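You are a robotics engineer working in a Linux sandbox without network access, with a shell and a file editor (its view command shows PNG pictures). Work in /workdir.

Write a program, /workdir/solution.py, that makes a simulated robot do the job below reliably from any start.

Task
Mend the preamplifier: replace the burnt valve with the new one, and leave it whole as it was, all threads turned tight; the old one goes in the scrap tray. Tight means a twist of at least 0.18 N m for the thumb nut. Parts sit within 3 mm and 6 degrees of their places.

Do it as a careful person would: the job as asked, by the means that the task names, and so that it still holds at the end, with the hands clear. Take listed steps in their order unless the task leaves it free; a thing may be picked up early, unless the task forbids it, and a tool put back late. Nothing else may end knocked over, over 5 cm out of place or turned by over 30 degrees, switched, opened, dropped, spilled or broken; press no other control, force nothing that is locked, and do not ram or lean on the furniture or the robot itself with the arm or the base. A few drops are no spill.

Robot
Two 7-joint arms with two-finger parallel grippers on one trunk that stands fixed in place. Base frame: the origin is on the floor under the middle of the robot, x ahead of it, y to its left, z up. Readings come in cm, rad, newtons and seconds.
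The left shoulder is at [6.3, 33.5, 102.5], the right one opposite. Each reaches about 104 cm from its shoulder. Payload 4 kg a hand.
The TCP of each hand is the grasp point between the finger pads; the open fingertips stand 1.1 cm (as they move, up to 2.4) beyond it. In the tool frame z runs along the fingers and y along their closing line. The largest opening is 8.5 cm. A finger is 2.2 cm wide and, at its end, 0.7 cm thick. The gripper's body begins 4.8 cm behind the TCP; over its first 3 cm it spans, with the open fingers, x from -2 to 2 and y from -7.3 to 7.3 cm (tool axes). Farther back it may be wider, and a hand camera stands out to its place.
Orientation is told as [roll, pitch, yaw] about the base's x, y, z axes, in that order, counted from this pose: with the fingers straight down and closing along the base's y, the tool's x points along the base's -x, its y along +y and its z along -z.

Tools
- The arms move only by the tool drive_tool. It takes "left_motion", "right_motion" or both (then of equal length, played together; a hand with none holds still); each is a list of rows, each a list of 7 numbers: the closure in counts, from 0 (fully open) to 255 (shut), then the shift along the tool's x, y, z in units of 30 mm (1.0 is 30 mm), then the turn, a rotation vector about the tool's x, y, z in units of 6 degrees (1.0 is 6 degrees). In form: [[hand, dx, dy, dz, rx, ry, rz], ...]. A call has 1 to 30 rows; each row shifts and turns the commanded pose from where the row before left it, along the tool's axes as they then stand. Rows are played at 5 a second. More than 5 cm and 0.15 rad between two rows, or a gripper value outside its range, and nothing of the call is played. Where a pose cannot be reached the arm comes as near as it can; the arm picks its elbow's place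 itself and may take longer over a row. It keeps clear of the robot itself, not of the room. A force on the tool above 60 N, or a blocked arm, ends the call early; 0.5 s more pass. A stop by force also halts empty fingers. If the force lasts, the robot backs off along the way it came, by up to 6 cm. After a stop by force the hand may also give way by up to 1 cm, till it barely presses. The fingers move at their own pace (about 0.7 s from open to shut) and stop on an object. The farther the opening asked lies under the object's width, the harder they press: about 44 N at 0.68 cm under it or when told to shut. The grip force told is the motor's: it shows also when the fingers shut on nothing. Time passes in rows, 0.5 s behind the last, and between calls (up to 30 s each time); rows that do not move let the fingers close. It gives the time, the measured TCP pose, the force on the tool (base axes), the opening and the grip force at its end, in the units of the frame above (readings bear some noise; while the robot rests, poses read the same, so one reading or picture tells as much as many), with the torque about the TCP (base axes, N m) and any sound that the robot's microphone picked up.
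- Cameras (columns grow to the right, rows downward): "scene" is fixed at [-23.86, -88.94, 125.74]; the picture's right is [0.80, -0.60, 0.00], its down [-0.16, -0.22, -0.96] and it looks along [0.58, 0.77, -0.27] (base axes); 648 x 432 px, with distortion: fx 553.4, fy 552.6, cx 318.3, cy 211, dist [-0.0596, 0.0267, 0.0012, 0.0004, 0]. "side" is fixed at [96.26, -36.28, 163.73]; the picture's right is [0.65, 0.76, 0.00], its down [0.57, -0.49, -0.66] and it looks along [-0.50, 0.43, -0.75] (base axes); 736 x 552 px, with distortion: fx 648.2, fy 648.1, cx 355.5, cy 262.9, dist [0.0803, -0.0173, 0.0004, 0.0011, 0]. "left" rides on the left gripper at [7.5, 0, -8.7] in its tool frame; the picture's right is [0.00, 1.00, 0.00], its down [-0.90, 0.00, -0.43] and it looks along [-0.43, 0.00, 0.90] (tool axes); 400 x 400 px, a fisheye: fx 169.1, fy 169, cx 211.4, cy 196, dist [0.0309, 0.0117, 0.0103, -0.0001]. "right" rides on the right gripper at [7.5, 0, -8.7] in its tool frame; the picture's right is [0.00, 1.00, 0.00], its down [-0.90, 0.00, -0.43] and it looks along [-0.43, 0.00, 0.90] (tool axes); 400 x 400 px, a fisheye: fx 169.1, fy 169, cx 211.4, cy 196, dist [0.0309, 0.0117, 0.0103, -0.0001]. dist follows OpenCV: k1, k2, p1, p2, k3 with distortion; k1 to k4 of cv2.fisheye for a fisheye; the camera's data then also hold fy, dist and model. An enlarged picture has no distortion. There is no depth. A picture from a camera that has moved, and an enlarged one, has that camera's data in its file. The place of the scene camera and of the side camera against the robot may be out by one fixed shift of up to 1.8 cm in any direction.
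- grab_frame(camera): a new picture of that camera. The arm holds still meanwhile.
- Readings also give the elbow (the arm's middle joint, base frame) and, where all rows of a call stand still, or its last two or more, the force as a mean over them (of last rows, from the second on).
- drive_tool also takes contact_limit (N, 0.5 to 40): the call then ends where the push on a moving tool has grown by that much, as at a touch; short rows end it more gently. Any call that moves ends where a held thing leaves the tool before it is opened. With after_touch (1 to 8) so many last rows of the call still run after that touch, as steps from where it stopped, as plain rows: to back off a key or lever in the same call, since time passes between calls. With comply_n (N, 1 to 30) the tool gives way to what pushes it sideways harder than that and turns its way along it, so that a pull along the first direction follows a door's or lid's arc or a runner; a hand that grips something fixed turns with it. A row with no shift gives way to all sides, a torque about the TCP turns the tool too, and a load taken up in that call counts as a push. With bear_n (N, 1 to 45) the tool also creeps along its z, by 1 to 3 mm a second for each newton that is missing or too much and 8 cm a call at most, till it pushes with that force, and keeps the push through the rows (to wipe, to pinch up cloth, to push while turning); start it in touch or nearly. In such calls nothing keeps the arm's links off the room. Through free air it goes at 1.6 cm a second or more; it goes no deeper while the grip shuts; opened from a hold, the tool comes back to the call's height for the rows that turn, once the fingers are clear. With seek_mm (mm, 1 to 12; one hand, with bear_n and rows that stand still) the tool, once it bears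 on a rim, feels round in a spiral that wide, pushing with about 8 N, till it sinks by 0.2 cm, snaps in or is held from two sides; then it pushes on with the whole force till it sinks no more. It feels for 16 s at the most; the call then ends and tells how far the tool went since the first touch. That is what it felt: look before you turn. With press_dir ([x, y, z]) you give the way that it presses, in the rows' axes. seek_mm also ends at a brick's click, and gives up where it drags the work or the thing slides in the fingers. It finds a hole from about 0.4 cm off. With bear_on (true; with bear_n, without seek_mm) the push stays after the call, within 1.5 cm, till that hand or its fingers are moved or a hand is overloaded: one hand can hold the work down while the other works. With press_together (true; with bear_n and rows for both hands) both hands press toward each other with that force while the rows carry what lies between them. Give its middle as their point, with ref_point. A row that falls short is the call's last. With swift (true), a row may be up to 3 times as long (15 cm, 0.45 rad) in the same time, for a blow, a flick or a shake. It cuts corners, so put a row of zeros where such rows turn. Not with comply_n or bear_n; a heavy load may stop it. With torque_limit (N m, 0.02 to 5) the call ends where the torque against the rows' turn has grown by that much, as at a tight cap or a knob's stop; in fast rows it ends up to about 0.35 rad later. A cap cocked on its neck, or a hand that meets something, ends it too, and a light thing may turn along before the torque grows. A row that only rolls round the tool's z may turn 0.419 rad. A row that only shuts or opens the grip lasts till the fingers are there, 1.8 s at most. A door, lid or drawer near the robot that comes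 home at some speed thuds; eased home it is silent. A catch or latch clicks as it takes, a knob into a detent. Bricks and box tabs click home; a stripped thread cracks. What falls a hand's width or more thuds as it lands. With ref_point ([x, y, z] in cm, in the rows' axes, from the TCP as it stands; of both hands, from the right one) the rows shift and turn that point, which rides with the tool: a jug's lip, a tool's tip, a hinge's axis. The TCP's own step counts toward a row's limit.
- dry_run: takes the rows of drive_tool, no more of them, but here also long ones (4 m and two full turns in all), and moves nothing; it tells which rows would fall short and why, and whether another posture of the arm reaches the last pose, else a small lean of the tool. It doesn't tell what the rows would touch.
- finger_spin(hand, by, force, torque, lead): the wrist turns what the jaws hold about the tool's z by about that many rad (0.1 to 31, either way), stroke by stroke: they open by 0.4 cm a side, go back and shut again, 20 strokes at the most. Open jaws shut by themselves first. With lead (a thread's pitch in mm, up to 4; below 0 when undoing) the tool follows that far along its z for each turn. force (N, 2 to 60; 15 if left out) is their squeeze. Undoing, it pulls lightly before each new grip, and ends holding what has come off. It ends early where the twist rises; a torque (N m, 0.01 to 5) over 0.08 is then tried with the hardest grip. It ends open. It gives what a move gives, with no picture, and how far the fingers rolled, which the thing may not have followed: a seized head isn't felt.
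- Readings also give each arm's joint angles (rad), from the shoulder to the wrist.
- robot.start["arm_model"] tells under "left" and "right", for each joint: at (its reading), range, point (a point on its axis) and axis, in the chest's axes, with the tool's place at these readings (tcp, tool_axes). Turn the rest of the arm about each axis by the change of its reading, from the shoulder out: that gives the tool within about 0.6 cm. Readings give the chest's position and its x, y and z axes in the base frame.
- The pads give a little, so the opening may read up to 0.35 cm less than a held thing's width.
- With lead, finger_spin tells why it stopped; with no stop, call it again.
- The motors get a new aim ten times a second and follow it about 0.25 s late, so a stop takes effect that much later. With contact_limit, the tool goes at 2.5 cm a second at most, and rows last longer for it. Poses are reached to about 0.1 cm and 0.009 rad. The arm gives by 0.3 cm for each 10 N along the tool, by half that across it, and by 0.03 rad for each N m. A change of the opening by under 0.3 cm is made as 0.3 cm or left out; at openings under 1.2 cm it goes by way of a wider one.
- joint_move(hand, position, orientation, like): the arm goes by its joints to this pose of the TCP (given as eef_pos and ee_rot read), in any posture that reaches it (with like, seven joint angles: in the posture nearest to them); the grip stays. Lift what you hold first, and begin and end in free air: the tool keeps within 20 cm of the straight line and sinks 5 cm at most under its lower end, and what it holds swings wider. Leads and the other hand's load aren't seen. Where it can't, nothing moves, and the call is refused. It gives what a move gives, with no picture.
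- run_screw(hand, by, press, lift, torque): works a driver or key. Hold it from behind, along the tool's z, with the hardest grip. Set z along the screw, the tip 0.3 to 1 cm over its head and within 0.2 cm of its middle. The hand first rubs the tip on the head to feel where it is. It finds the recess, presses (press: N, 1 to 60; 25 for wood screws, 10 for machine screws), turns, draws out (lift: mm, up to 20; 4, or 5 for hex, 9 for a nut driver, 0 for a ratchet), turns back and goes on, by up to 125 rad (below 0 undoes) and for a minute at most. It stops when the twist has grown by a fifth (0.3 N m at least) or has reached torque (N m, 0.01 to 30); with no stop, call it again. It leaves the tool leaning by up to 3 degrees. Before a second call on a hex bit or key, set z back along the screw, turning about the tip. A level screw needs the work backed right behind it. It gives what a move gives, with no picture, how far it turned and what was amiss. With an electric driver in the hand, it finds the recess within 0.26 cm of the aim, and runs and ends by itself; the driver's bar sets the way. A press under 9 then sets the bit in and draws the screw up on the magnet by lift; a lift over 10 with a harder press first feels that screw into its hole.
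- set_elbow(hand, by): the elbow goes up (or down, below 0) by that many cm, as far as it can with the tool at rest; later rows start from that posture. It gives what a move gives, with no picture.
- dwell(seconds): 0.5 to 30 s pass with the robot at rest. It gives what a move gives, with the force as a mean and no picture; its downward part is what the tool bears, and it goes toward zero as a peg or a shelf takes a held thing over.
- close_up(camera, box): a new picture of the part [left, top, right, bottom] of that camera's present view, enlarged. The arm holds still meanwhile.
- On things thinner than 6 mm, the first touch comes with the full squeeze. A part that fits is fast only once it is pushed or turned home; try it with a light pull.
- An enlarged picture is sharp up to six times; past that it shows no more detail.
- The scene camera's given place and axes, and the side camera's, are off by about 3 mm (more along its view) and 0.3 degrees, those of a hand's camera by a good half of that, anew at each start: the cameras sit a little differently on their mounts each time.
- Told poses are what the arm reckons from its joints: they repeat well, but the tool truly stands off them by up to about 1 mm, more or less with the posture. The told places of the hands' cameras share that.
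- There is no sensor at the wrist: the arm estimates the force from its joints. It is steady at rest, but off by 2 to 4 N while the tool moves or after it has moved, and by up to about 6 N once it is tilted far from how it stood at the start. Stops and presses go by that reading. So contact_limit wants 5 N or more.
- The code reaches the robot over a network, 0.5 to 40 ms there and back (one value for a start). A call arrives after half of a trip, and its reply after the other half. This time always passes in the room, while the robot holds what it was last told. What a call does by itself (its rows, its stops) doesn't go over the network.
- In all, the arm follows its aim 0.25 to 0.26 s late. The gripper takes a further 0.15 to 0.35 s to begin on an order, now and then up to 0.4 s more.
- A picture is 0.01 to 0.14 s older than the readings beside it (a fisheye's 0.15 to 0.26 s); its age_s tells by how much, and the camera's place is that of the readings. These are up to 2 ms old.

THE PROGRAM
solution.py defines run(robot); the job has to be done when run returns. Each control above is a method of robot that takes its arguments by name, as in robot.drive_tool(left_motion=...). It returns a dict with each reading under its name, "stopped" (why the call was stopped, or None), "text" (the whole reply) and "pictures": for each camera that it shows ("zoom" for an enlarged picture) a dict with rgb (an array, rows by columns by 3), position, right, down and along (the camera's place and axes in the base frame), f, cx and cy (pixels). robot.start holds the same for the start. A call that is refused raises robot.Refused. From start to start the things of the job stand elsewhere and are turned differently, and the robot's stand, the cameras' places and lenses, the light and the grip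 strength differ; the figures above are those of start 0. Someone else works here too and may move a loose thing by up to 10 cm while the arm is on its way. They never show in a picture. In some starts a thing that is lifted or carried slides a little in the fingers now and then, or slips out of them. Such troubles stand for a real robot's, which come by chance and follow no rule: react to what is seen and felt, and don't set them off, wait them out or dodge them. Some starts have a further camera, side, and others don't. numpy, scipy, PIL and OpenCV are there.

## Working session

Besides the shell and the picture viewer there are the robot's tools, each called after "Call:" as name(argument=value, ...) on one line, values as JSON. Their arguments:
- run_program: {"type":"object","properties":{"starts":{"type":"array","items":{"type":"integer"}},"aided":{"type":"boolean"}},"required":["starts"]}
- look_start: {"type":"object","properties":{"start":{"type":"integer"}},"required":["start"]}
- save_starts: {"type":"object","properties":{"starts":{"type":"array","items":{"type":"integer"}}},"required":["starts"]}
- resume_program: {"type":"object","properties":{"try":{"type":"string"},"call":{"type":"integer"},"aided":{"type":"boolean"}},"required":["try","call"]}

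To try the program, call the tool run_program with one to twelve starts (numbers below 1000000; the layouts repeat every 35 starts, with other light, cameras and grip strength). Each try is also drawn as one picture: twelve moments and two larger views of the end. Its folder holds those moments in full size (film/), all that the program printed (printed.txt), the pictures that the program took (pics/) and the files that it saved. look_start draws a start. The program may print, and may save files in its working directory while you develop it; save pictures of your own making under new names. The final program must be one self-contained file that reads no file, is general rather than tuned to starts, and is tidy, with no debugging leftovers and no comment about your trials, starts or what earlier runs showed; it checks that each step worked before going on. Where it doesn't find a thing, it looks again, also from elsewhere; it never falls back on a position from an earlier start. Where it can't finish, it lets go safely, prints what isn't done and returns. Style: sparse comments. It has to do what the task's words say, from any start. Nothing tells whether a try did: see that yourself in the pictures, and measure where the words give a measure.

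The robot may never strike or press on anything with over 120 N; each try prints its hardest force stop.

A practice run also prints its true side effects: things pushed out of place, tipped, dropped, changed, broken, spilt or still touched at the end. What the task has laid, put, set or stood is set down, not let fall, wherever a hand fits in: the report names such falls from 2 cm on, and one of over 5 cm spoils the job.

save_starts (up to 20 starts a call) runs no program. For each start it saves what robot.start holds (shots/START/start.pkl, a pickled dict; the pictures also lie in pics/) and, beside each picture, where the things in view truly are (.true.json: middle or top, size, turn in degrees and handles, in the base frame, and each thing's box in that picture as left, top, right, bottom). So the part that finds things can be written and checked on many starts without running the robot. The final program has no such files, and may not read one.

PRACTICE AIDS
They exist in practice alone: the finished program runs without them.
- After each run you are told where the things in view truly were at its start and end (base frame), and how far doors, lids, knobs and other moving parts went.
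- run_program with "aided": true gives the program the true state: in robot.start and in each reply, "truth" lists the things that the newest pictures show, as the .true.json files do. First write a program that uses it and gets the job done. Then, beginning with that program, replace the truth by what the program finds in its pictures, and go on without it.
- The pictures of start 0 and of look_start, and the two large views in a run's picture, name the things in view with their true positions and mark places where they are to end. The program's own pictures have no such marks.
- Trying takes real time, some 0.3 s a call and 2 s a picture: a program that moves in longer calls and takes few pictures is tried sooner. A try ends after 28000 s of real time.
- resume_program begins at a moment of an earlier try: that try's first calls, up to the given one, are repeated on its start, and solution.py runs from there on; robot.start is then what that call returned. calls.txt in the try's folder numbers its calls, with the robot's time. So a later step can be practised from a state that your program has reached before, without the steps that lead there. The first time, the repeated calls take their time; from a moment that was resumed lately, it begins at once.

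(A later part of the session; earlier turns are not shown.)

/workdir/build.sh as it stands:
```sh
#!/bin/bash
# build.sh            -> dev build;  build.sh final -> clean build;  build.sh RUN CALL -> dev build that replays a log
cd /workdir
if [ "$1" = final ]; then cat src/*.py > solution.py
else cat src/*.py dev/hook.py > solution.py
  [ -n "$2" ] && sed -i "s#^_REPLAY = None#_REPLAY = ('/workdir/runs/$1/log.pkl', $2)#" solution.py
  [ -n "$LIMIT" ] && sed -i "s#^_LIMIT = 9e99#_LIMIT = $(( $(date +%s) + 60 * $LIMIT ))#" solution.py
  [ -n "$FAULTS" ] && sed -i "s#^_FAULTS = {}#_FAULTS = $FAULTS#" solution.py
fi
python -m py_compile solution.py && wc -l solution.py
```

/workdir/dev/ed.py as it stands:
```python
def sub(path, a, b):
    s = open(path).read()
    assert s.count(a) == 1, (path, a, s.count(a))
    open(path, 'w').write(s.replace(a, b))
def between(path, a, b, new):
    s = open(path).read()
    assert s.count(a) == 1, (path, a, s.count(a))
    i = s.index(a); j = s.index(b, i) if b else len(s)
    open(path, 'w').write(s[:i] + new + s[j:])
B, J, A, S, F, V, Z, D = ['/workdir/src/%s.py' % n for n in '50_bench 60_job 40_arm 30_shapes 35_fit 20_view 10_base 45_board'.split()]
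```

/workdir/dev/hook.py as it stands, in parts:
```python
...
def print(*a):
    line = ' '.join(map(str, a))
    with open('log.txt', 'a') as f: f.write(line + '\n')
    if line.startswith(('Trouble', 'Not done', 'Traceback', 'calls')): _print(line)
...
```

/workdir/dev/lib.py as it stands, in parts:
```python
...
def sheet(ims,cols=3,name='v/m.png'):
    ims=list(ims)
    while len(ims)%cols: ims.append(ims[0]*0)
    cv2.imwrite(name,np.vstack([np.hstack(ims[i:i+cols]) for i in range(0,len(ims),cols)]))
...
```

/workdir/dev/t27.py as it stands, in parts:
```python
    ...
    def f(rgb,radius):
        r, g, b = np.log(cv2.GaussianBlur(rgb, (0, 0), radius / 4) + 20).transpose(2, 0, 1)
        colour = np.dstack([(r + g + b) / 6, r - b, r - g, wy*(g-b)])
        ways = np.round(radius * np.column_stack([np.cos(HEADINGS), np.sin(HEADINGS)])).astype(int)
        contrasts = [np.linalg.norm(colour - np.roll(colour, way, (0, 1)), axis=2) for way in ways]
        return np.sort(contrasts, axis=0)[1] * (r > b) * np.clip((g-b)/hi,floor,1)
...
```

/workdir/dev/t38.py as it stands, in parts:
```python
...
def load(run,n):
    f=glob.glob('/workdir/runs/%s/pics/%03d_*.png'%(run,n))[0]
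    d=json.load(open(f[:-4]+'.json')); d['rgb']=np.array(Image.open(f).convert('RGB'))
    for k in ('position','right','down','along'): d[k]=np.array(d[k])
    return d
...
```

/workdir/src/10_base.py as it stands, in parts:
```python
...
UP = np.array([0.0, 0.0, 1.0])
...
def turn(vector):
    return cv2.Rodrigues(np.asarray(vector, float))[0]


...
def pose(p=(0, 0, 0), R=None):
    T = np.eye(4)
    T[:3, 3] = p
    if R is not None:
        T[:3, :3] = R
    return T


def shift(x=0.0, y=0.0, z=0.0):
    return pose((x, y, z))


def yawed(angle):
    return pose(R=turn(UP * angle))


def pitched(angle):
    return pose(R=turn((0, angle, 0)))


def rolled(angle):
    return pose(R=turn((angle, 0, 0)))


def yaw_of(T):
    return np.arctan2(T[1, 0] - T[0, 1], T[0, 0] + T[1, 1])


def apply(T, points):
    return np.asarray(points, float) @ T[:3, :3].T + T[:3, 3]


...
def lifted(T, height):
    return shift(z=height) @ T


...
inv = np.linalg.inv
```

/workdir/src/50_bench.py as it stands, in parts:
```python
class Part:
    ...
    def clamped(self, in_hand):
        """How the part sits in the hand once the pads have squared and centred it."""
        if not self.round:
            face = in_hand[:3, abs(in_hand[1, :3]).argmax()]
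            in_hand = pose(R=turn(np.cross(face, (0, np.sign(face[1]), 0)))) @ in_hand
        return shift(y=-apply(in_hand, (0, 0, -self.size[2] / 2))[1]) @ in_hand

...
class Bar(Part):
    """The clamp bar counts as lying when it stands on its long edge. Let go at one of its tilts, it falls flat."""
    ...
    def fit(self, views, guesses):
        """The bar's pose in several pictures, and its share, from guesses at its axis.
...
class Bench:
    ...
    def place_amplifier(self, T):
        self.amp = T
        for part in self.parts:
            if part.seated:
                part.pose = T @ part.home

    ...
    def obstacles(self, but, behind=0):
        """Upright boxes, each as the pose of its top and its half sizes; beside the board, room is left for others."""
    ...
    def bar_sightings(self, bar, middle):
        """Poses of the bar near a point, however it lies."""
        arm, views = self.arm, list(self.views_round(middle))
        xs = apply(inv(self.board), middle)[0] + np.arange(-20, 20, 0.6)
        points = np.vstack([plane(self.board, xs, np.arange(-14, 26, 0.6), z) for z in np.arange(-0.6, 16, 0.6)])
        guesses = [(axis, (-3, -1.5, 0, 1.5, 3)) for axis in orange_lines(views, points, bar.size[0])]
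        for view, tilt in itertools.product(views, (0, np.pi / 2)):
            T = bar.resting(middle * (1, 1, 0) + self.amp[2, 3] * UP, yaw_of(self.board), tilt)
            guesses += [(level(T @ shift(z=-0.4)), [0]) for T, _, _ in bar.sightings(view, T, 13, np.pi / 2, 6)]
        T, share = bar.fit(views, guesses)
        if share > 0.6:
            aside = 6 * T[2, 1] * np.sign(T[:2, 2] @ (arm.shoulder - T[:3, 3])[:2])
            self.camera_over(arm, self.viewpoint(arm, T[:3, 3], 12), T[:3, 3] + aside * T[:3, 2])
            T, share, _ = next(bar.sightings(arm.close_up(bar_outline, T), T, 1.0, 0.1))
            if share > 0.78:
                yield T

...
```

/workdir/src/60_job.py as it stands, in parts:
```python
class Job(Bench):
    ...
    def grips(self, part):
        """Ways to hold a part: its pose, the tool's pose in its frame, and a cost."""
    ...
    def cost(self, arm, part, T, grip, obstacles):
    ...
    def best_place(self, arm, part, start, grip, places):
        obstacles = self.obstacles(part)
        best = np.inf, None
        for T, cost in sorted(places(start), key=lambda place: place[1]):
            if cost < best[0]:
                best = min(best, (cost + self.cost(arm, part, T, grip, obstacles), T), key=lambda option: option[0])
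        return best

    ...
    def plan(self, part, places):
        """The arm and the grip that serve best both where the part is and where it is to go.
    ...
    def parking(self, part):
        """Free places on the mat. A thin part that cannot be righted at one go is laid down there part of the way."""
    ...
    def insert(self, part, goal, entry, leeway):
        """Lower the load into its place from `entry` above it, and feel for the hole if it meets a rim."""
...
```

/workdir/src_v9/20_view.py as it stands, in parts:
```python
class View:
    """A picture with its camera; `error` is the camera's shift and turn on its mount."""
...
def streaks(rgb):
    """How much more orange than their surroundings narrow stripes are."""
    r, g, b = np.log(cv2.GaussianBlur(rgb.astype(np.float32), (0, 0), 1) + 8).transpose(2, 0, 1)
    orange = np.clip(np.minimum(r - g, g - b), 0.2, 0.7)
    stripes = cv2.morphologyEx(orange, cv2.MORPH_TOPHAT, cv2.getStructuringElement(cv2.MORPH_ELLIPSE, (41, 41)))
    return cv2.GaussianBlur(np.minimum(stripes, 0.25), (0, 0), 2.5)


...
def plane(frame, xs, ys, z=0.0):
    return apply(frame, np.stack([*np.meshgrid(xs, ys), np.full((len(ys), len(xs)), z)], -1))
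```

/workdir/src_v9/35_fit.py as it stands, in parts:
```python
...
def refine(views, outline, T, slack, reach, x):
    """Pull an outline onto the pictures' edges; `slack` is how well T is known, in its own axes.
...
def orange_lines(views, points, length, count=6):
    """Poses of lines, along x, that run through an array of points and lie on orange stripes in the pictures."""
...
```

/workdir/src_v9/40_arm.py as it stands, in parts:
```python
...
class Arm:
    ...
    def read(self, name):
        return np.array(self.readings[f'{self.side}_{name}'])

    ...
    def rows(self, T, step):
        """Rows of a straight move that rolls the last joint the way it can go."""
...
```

View /workdir/dev/v.png

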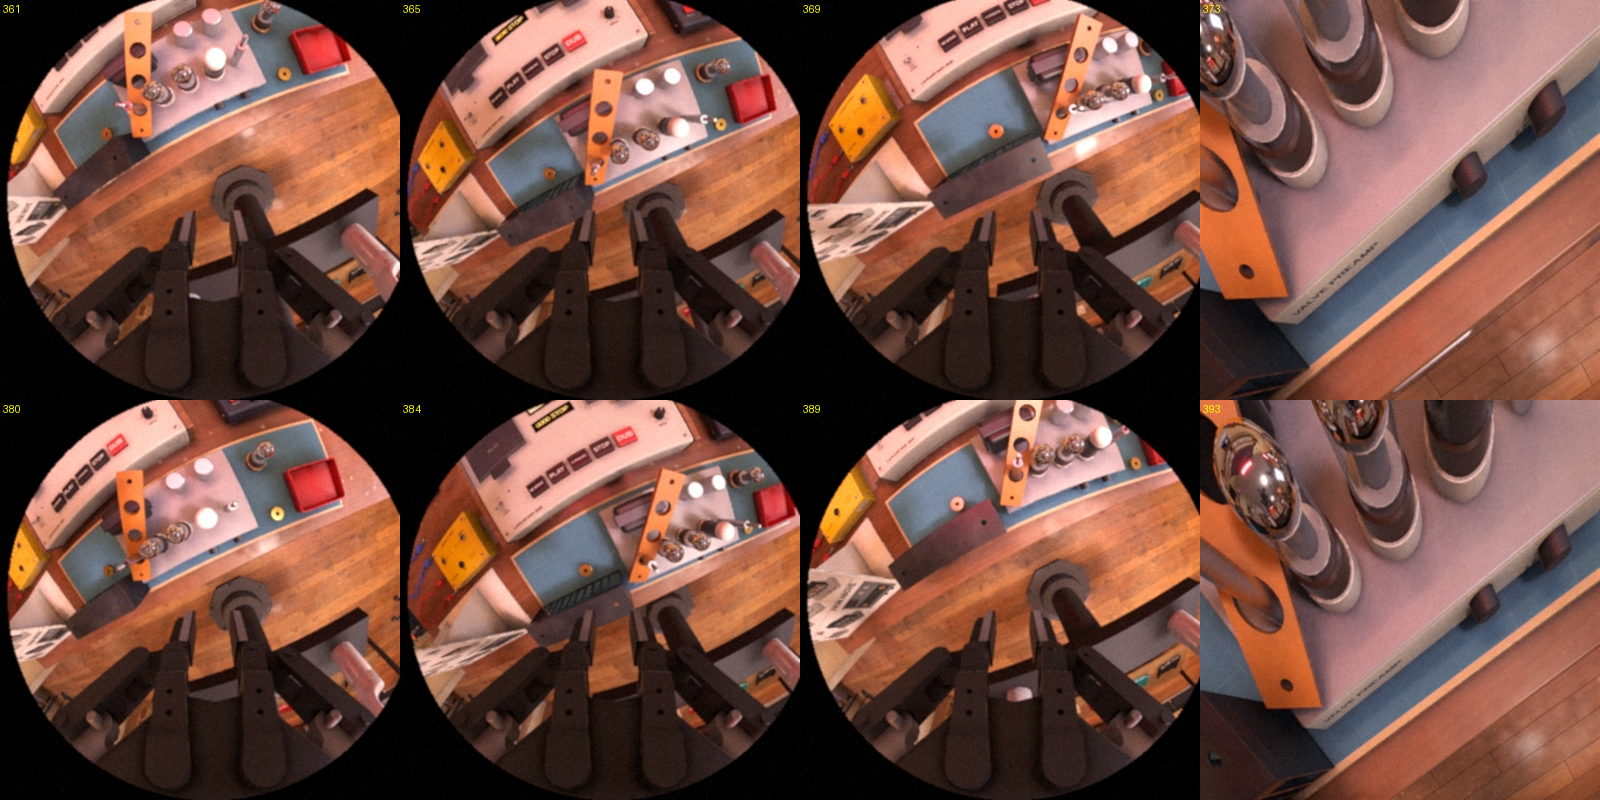

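```bash
cd /workdir && sed -n '/BAR #310/,$p' runs/058_start897/log.txt | cut -c1-150 | head -8; cat > dev/t46.py <<'EOF'
import sys, pickle, time
sys.path.insert(0,'/workdir'); import numpy as np, cv2
ns={}; exec(''.join(open(f).read() for f in sorted(__import__('glob').glob('/workdir/src/*.py'))),ns); globals().update({k:v for k,v in ns.items() if not k.startswith('__')})
log=pickle.load(open('/workdir/runs/058_start897/log.pkl','rb')); sheet=pickle.load(open('/workdir/runs/058_start897/fits.pkl','rb'))
looks=[s for s in sheet if s['who']=='look' and s['n']>110]
def view(s):
    p=list(log[s['n']][2]['pictures'].values())[0]; return View({**p,'rgb':cv2.imdecode(p['rgb'],1)},s['error'],s['cover'])
amp=pose((65.14,-4.43,76.94))@yawed(np.radians(-91.97)); bar=Bar(); bar.pose=amp@bar.home
sh=lambda T:'%s y%.0f p%.0f'%(np.round(apply(inv(amp),T[:3,3]),1),np.degrees(yaw_of(inv(amp)@T)),np.degrees(np.arcsin(T[2,0])))
for k in (0,3):
    views=[view(s) for s in looks[k:k+3]]; middle=apply(amp,(-5,3,10))
    xs = -5 + np.arange(-20, 20, 0.6)
    points = np.vstack([plane(amp, xs, np.arange(-14, 26, 0.6), z) for z in np.arange(-0.6, 16, 0.6)])
    for axis in orange_lines(views, points, 19):
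        slack=np.array([2,1,1,.3,.1,.1])
        T,s=max((refine(views, bar_outline, axis @ rolled(r) @ shift(x, 0, 0.4), slack, 6.0, np.zeros(6)) for r in np.radians((0,45,90,135)) for x in (-3,-1.5,0,1.5,3)),key=lambda f:f[1])
        print(sh(axis),'->',sh(T),round(s,2))
    true=amp@shift(-6.06,3.2,8.58)@yawed(np.radians(58))@pitched(-np.radians(24))@shift(z=0.4)
    T,s=refine(views,bar_outline,true,np.array([2,1,1,.3,.1,.1]),6.0,np.zeros(6)); print('true',sh(T),s)
    cv2.imwrite('/workdir/dev/v%d.png'%k,np.hstack([(streaks(v.rgb)*1000).astype(np.uint8) for v in views]))
EOF
time python3 dev/t46.py; python3 -c "
import cv2,numpy as np; cv2.imwrite('/workdir/dev/v.png',np.vstack([cv2.imread('/workdir/dev/v%d.png'%k) for k in (0,3)]))"
```

```text
  BAR #310 [-6.06, 3.2, 8.58] y58.20 t2.3,-28.4 pitch 24 []
  fit #311 sight:hunt [68.4, 1.52, 85.88] y-34.22 t0.0,-0.0 share [0.95, 0.95] moved [0.03, 0.04, 0.02] y-0.45 t0.0,0.0 | valve err[3.1, 1.52, -3.02] 
  LOC #311 clamp bar False [68.4, 1.52, 85.86] y-34.22 t-28.4,-1.1 by [0.81, 1.02, -1.63] valve err[3.1, 1.52, -3.04]
Trouble: no hand can get at the clamp bar.
Traceback (most recent call last):
  File "solution.py", line 1702, in run
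    try: _run(rec)
         ~~~~^^^^^
[-7.5  3.2  8. ] y-124 p-28 -> [-6.5  3.8  8.1] y175 p-25 0.68
[-11.5  -2.5   2.6] y-170 p-72 -> [-13.   -2.9  -1.5] y76 p-71 0.47
[-26.1  10.   10.2] y149 p-42 -> [-25.6  10.1   9.7] y34 p-44 0.5
[-5.7  5.4  5.3] y161 p-81 -> [-5.4  5.3  4.3] y20 p-82 0.48
[-10.4  -2.3   6. ] y-153 p-69 -> [-11.6  -2.6   4.5] y-180 p-67 0.44
[-8.5 -0.   2.2] y-109 p-59 -> [-8.6  1.   5.1] y-170 p-60 0.43
true [-6.1  3.1  8.9] y57 p23 0.9113358379314295
[-25.8   8.7  14.7] y137 p-45 -> [-27.2   9.8  12.9] y139 p-45 0.55
[-9.4 -2.   1. ] y165 p-85 -> [-9.6 -1.9 -2.2] y120 p-80 0.49
[-7.5  3.2  7.9] y-123 p-31 -> [-6.7  3.7  8.6] y176 p-27 0.59
[-20.9 -14.8   2.2] y-118 p-55 -> [-20.3 -16.2   1.3] y-113 p-57 0.4
[-27.7  12.4   1.4] y177 p2 -> [-29.4  12.9   1.8] y-180 p4 0.58
[-27.8  10.3  12.1] y153 p-48 -> [-29.3  11.3   9.9] y133 p-51 0.49
true [-6.1  3.1  8.9] y57 p23 0.90160910915679
real	0m7.344s
user	0m7.075s
sys	0m0.276s
```

View /workdir/dev/v.png

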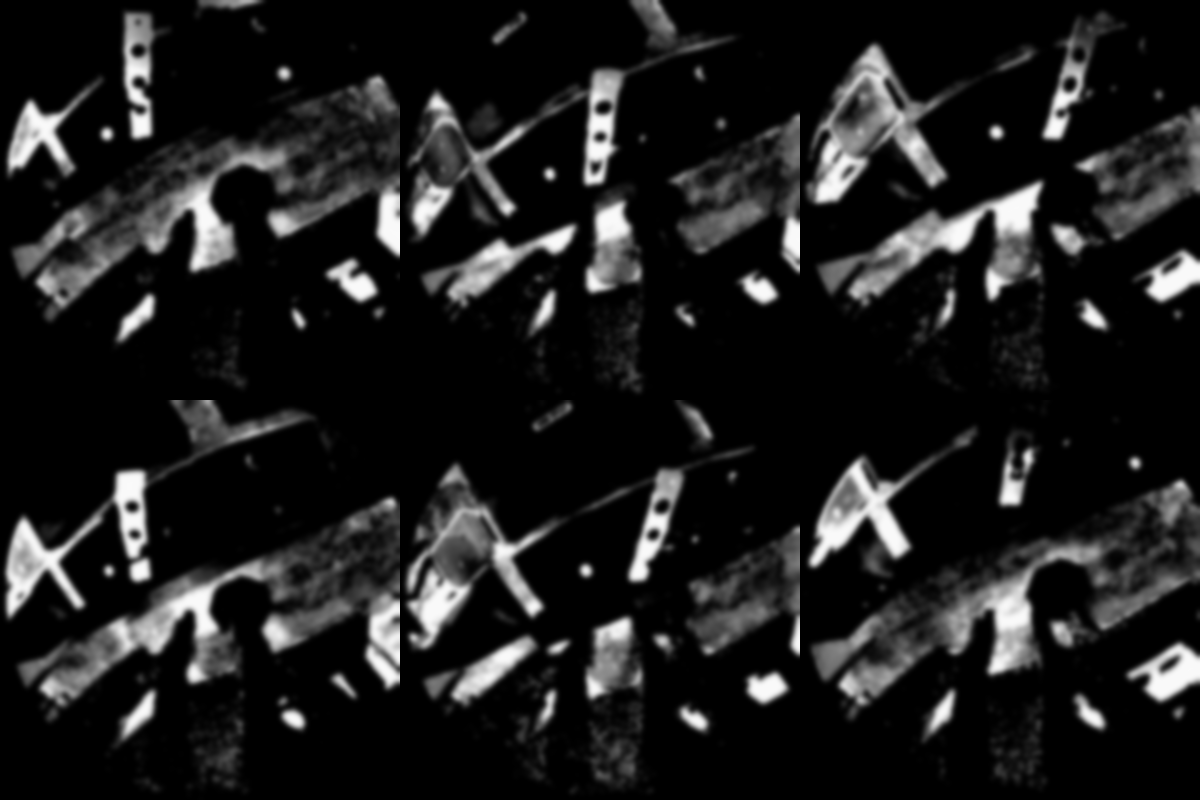

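```bash
cd /workdir && python3 - <<'EOF'
exec(open('dev/ed.py').read())
sub(B,"""        guesses = [(axis, (-3, -1.5, 0, 1.5, 3)) for axis in orange_lines(views, points, bar.size[0])]
""","""        guesses = [(axis @ shift(y=y), (-3, -1.5, 0, 1.5, 3))
                   for axis in orange_lines(views, points, bar.size[0]) for y in (0, 1.2, -1.2)]
""")
EOF
cat > dev/t47.py <<'EOF'
exec(open('/workdir/dev/t46.py').read().split('for k in (0,3)')[0])
for k in (0,3):
    t=time.time(); views=[view(s) for s in looks[k:k+3]]
    points = np.vstack([plane(amp, -5 + np.arange(-20, 20, 0.6), np.arange(-14, 26, 0.6), z) for z in np.arange(-0.6, 16, 0.6)])
    T,s=bar.fit(views,[(axis @ shift(y=y), (-3, -1.5, 0, 1.5, 3)) for axis in orange_lines(views, points, 19) for y in (0,1.2,-1.2)]); print(sh(T),s,time.time()-t)
class R: pass
r=R(); r.start=dict(log[0][2]); r.start['pictures']={k:{**p,'rgb':cv2.imdecode(p['rgb'],1)} for k,p in r.start['pictures'].items()}
j=Job(r); j.place_amplifier(amp); j.board=amp
j.new.pose, j.tray.pose = j.board @ shift(17.5, 6.4, 7.9), j.board @ shift(27.2, -1.6, 3.0)
for a in j.arms: a.calibrated=True
j.arm=j.arms[0]
for part, spot in ((j.nuts[0], (-19.5, 1.2)), (j.nuts[1], (17, -4.5)), (j.cage, (-24, -4.8))): part.seated, part.pose = False, amp @ shift(*spot, part.size[2])
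j.bar.seated=False; j.bar.pose=T; j.bar.cramped=True
obs=j.obstacles(j.bar); rows=[]
for start,grip,extra in j.grips(j.bar):
    for arm in j.arms:
        c=j.cost(arm,j.bar,start,grip,obs)
        if c<np.inf: rows.append((round(c+extra,1),arm.side,np.round(grip[:3,3],1).tolist(),round(np.arcsin(grip[0,2]),1),round(np.arcsin(grip[1,2]),1),j.best_place(arm,j.bar,start,inv(j.bar.clamped(inv(grip))),j.parking(j.bar))[0]))
print(len(rows),sum(r[-1]<np.inf for r in rows)); [print(r) for r in sorted(rows)[:6]]
for lat in (0.25,0.5,1.0):
    j.latitude=lat
    try: p=j.plan(j.bar,j.parking(j.bar)); print(lat,p[0].side,np.round(p[2][:3,3],1))
    except Trouble as e: print(lat,e)
EOF
time python3 dev/t47.py
```

```text
[-6.1  3.1  8.9] y58 p23 0.8842870669550614 9.237037658691406
[-6.1  3.1  8.9] y58 p23 0.882539936396376 8.711413621902466
446 103
(np.float64(10.5), 'left', [3.0, 0.0, 1.4], np.float64(-0.1), np.float64(0.0), np.float64(5.659364798561549))
(np.float64(10.5), 'right', [3.0, 0.0, 1.4], np.float64(-0.1), np.float64(0.0), inf)
(np.float64(11.6), 'left', [3.0, 0.1, 1.3], np.float64(0.0), np.float64(-0.1), np.float64(4.66672099623852))
(np.float64(11.6), 'right', [3.0, 0.0, 1.4], np.float64(-0.1), np.float64(0.0), inf)
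(np.float64(11.6), 'right', [3.0, 0.1, 1.3], np.float64(0.0), np.float64(-0.1), inf)
(np.float64(12.0), 'right', [3.0, 0.0, 1.5], np.float64(-0.2), np.float64(0.0), inf)
0.25 left [-6.5  0.   1.4]
0.5 left [-6.5  0.   1.4]
1.0 left [-6.5  0.   1.4]
real	0m27.130s
user	0m26.939s
sys	0m0.247s
```

```bash
cd /workdir && python3 - <<'EOF'
s=open('dev/t47.py').read()
s=s.replace("for k in (0,3):\n    t=","for k in ():\n    t=").replace("j.bar.pose=T;","j.bar.pose=T=lifted(sheet[-1]['F'],0); print(np.round(T,2), np.round(inv(amp)@T,2));")
open('dev/t48.py','w').write(s)
EOF
time python3 dev/t48.py; tail -30 runs/058_start897/log.txt | grep -n "PLAN\|fit #31" | cut -c1-200
```

```text
[[ 0.83  0.56  0.   68.4 ]
 [-0.56  0.83 -0.    1.52]
 [-0.   -0.    1.   85.88]
 [ 0.    0.    0.    1.  ]] [[ 0.53 -0.85  0.   -6.06]
 [ 0.85  0.53  0.    3.05]
 [-0.   -0.    1.    8.94]
 [ 0.    0.    0.    1.  ]]
96 20
(np.float64(14.0), 'left', [-6.5, 0.0, 1.4], np.float64(0.0), np.float64(0.0), np.float64(1.4528644224014942))
(np.float64(15.2), 'left', [-6.5, 0.0, 1.4], np.float64(0.1), np.float64(0.0), inf)
(np.float64(16.7), 'left', [-6.5, 0.0, 1.5], np.float64(0.2), np.float64(0.0), inf)
(np.float64(16.8), 'left', [-6.5, 0.1, 1.3], np.float64(0.0), np.float64(-0.1), np.float64(1.453308615584443))
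(np.float64(17.1), 'left', [-6.5, 0.0, 1.4], np.float64(-0.1), np.float64(0.0), np.float64(1.8955581062872817))
(np.float64(17.2), 'left', [-6.5, -0.1, 1.3], np.float64(0.0), np.float64(0.1), np.float64(1.453422882925126))
0.25 left [-6.5  0.   1.4]
0.5 left [-6.5  0.   1.4]
1.0 left [-6.5  0.   1.4]
5:  fit #310 bar_sightings:_b [68.35, 1.5, 85.91] y-33.77 t0.0,-0.0 share [0.92, 0.92] moved [-0.05, -0.08, 0.05] y0.34 t0.0,0.0 | valve err[3.05, 1.5, -2.99] tilt0
7:  fit #311 sight:hunt [68.4, 1.52, 85.88] y-34.22 t0.0,-0.0 share [0.95, 0.95] moved [0.03, 0.04, 0.02] y-0.45 t0.0,0.0 | valve err[3.1, 1.52, -3.02] tilt0
real	0m3.171s
user	0m3.269s
sys	0m0.072s
```

```bash
cd /workdir && python3 - <<'EOF'
s=open('dev/t48.py').read()
s=s.replace("T=lifted(sheet[-1]['F'],0);","T=pose((68.4,1.52,85.86),turn(np.cross(UP,(-0.496,-0.019,0))*1.046))@yawed(np.radians(-34.22));")
open('dev/t48.py','w').write(s)
EOF
time python3 dev/t48.py; grep -n "Trouble\|PLAN" runs/058_start897/log.txt | tail -5 | cut -c1-150
```

```text
[[ 7.200e-01  4.800e-01 -5.000e-01  6.840e+01]
 [-5.700e-01  8.200e-01 -2.000e-02  1.520e+00]
 [ 4.000e-01  2.900e-01  8.700e-01  8.586e+01]
 [ 0.000e+00  0.000e+00  0.000e+00  1.000e+00]] [[ 0.54 -0.84  0.04 -6.06]
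 [ 0.74  0.46 -0.49  3.05]
 [ 0.4   0.29  0.87  8.92]
 [ 0.    0.    0.    1.  ]]
451 104
(np.float64(10.5), 'left', [3.0, 0.0, 1.4], np.float64(-0.1), np.float64(0.0), np.float64(5.659364798561549))
(np.float64(10.5), 'right', [3.0, 0.0, 1.4], np.float64(-0.1), np.float64(0.0), inf)
(np.float64(11.5), 'left', [3.0, 0.1, 1.3], np.float64(0.0), np.float64(-0.1), np.float64(4.66672099623852))
(np.float64(11.5), 'right', [3.0, 0.1, 1.3], np.float64(0.0), np.float64(-0.1), inf)
(np.float64(11.6), 'right', [3.0, 0.0, 1.4], np.float64(-0.1), np.float64(0.0), inf)
(np.float64(12.0), 'right', [3.0, 0.0, 1.5], np.float64(-0.2), np.float64(0.0), inf)
0.25 left [-6.5  0.   1.4]
0.5 left [-6.5  0.   1.4]
1.0 left [-6.5  0.   1.4]
95:Trouble: the fingers missed the clamp bar.
98:  PLAN clamp bar lying True cramped False roll 48 grip [-8.5   2.35 -0.4 ] mismatch -84 lean -6
252:Trouble: the clamp bar was not found.
255:  PLAN clamp bar lying True cramped False roll 48 grip [-8.5   2.35 -0.4 ] mismatch -84 lean -6
303:Trouble: no hand can get at the clamp bar.
real	0m12.399s
user	0m12.359s
sys	0m0.106s
```

```bash
cd /workdir && ./build.sh final && awk 'length>120' solution.py; diff final_v9.py solution.py; python3 -m pyflakes solution.py 2>/dev/null; cp solution.py final_v10.py; rm -rf src_v10; cp -r src src_v10; md5sum solution.py
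```

```text
1559 solution.py
78,79c78,85
< def at_height(T, other):
<     return lifted(T, (other - T)[2, 3])
---
> def backed(tool, height):
>     """A tool's pose, raised without any shift along the fingers' closing line."""
>     way = UP - tool[2, 1] * tool[:3, 1]
>     return shift(*height * way / way[2]) @ tool
> 
> 
> def at_height(tool, other):
>     return backed(tool, (other - tool)[2, 3])
916,917c922,925
<         """Work out how the hand's camera sits on its mount, from the nuts as seen from several sides."""
<         seen = []
---
>         """Work out how the hand's camera sits on its mount, from the nuts as seen from several sides.
> 
>         The second hand keeps to the height that the first, nearer one has measured."""
>         seen, height_known = [], any(other.calibrated for other in self.arms)
923c931
<                 if share > 0.5:
---
>                 if share > 0.6:
931c939,940
<                          (np.linalg.norm(way) - 2 * STUD_X) / 0.02, way[2] / 0.02]
---
>                          (np.linalg.norm(way) - 2 * STUD_X) / 0.02, way[2] / 0.02,
>                          height_known * (places[:, 2].mean() - NUT_TOP - self.amp[2, 3]) / 0.03]
976c985
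<             self.travel(arm, lifted(part.pose @ grip, max(3.4 - part.rise, 2.5)))
---
>             self.travel(arm, backed(part.pose @ grip, max(3.4 - part.rise, 2.5)))
1027c1036,1037
<         guesses = [(axis, (-3, -1.5, 0, 1.5, 3)) for axis in orange_lines(views, points, bar.size[0])]
---
>         guesses = [(axis @ shift(y=y), (-3, -1.5, 0, 1.5, 3))
>                    for axis in orange_lines(views, points, bar.size[0]) for y in (0, 1.2, -1.2)]
1261,1262c1271,1272
<                     arm.ease(lifted(T, 0.7))
<                     if arm.feel(lifted(T, -0.5)):
---
>                     arm.ease(backed(T, 0.7))
>                     if arm.feel(backed(T, -0.5)):
1264c1274,1276
<                         T = lifted(at_height(T, arm.pose), finger_length(part.girth) - finger_length(part.opening))
---
>                         T = backed(at_height(T, arm.pose), finger_length(part.girth) - finger_length(part.opening))
>                     elif part is self.bar and not (part.flat or part.lying):
>                         T = arm.pose
1364c1376
<         return found and max(np.hypot(x, y), z) < 0.35
---
>         return found and max(np.hypot(x, y), z) < (0.35 if part.round else 0.6)
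746ff581cd019277058358852cf4de72  solution.py
```

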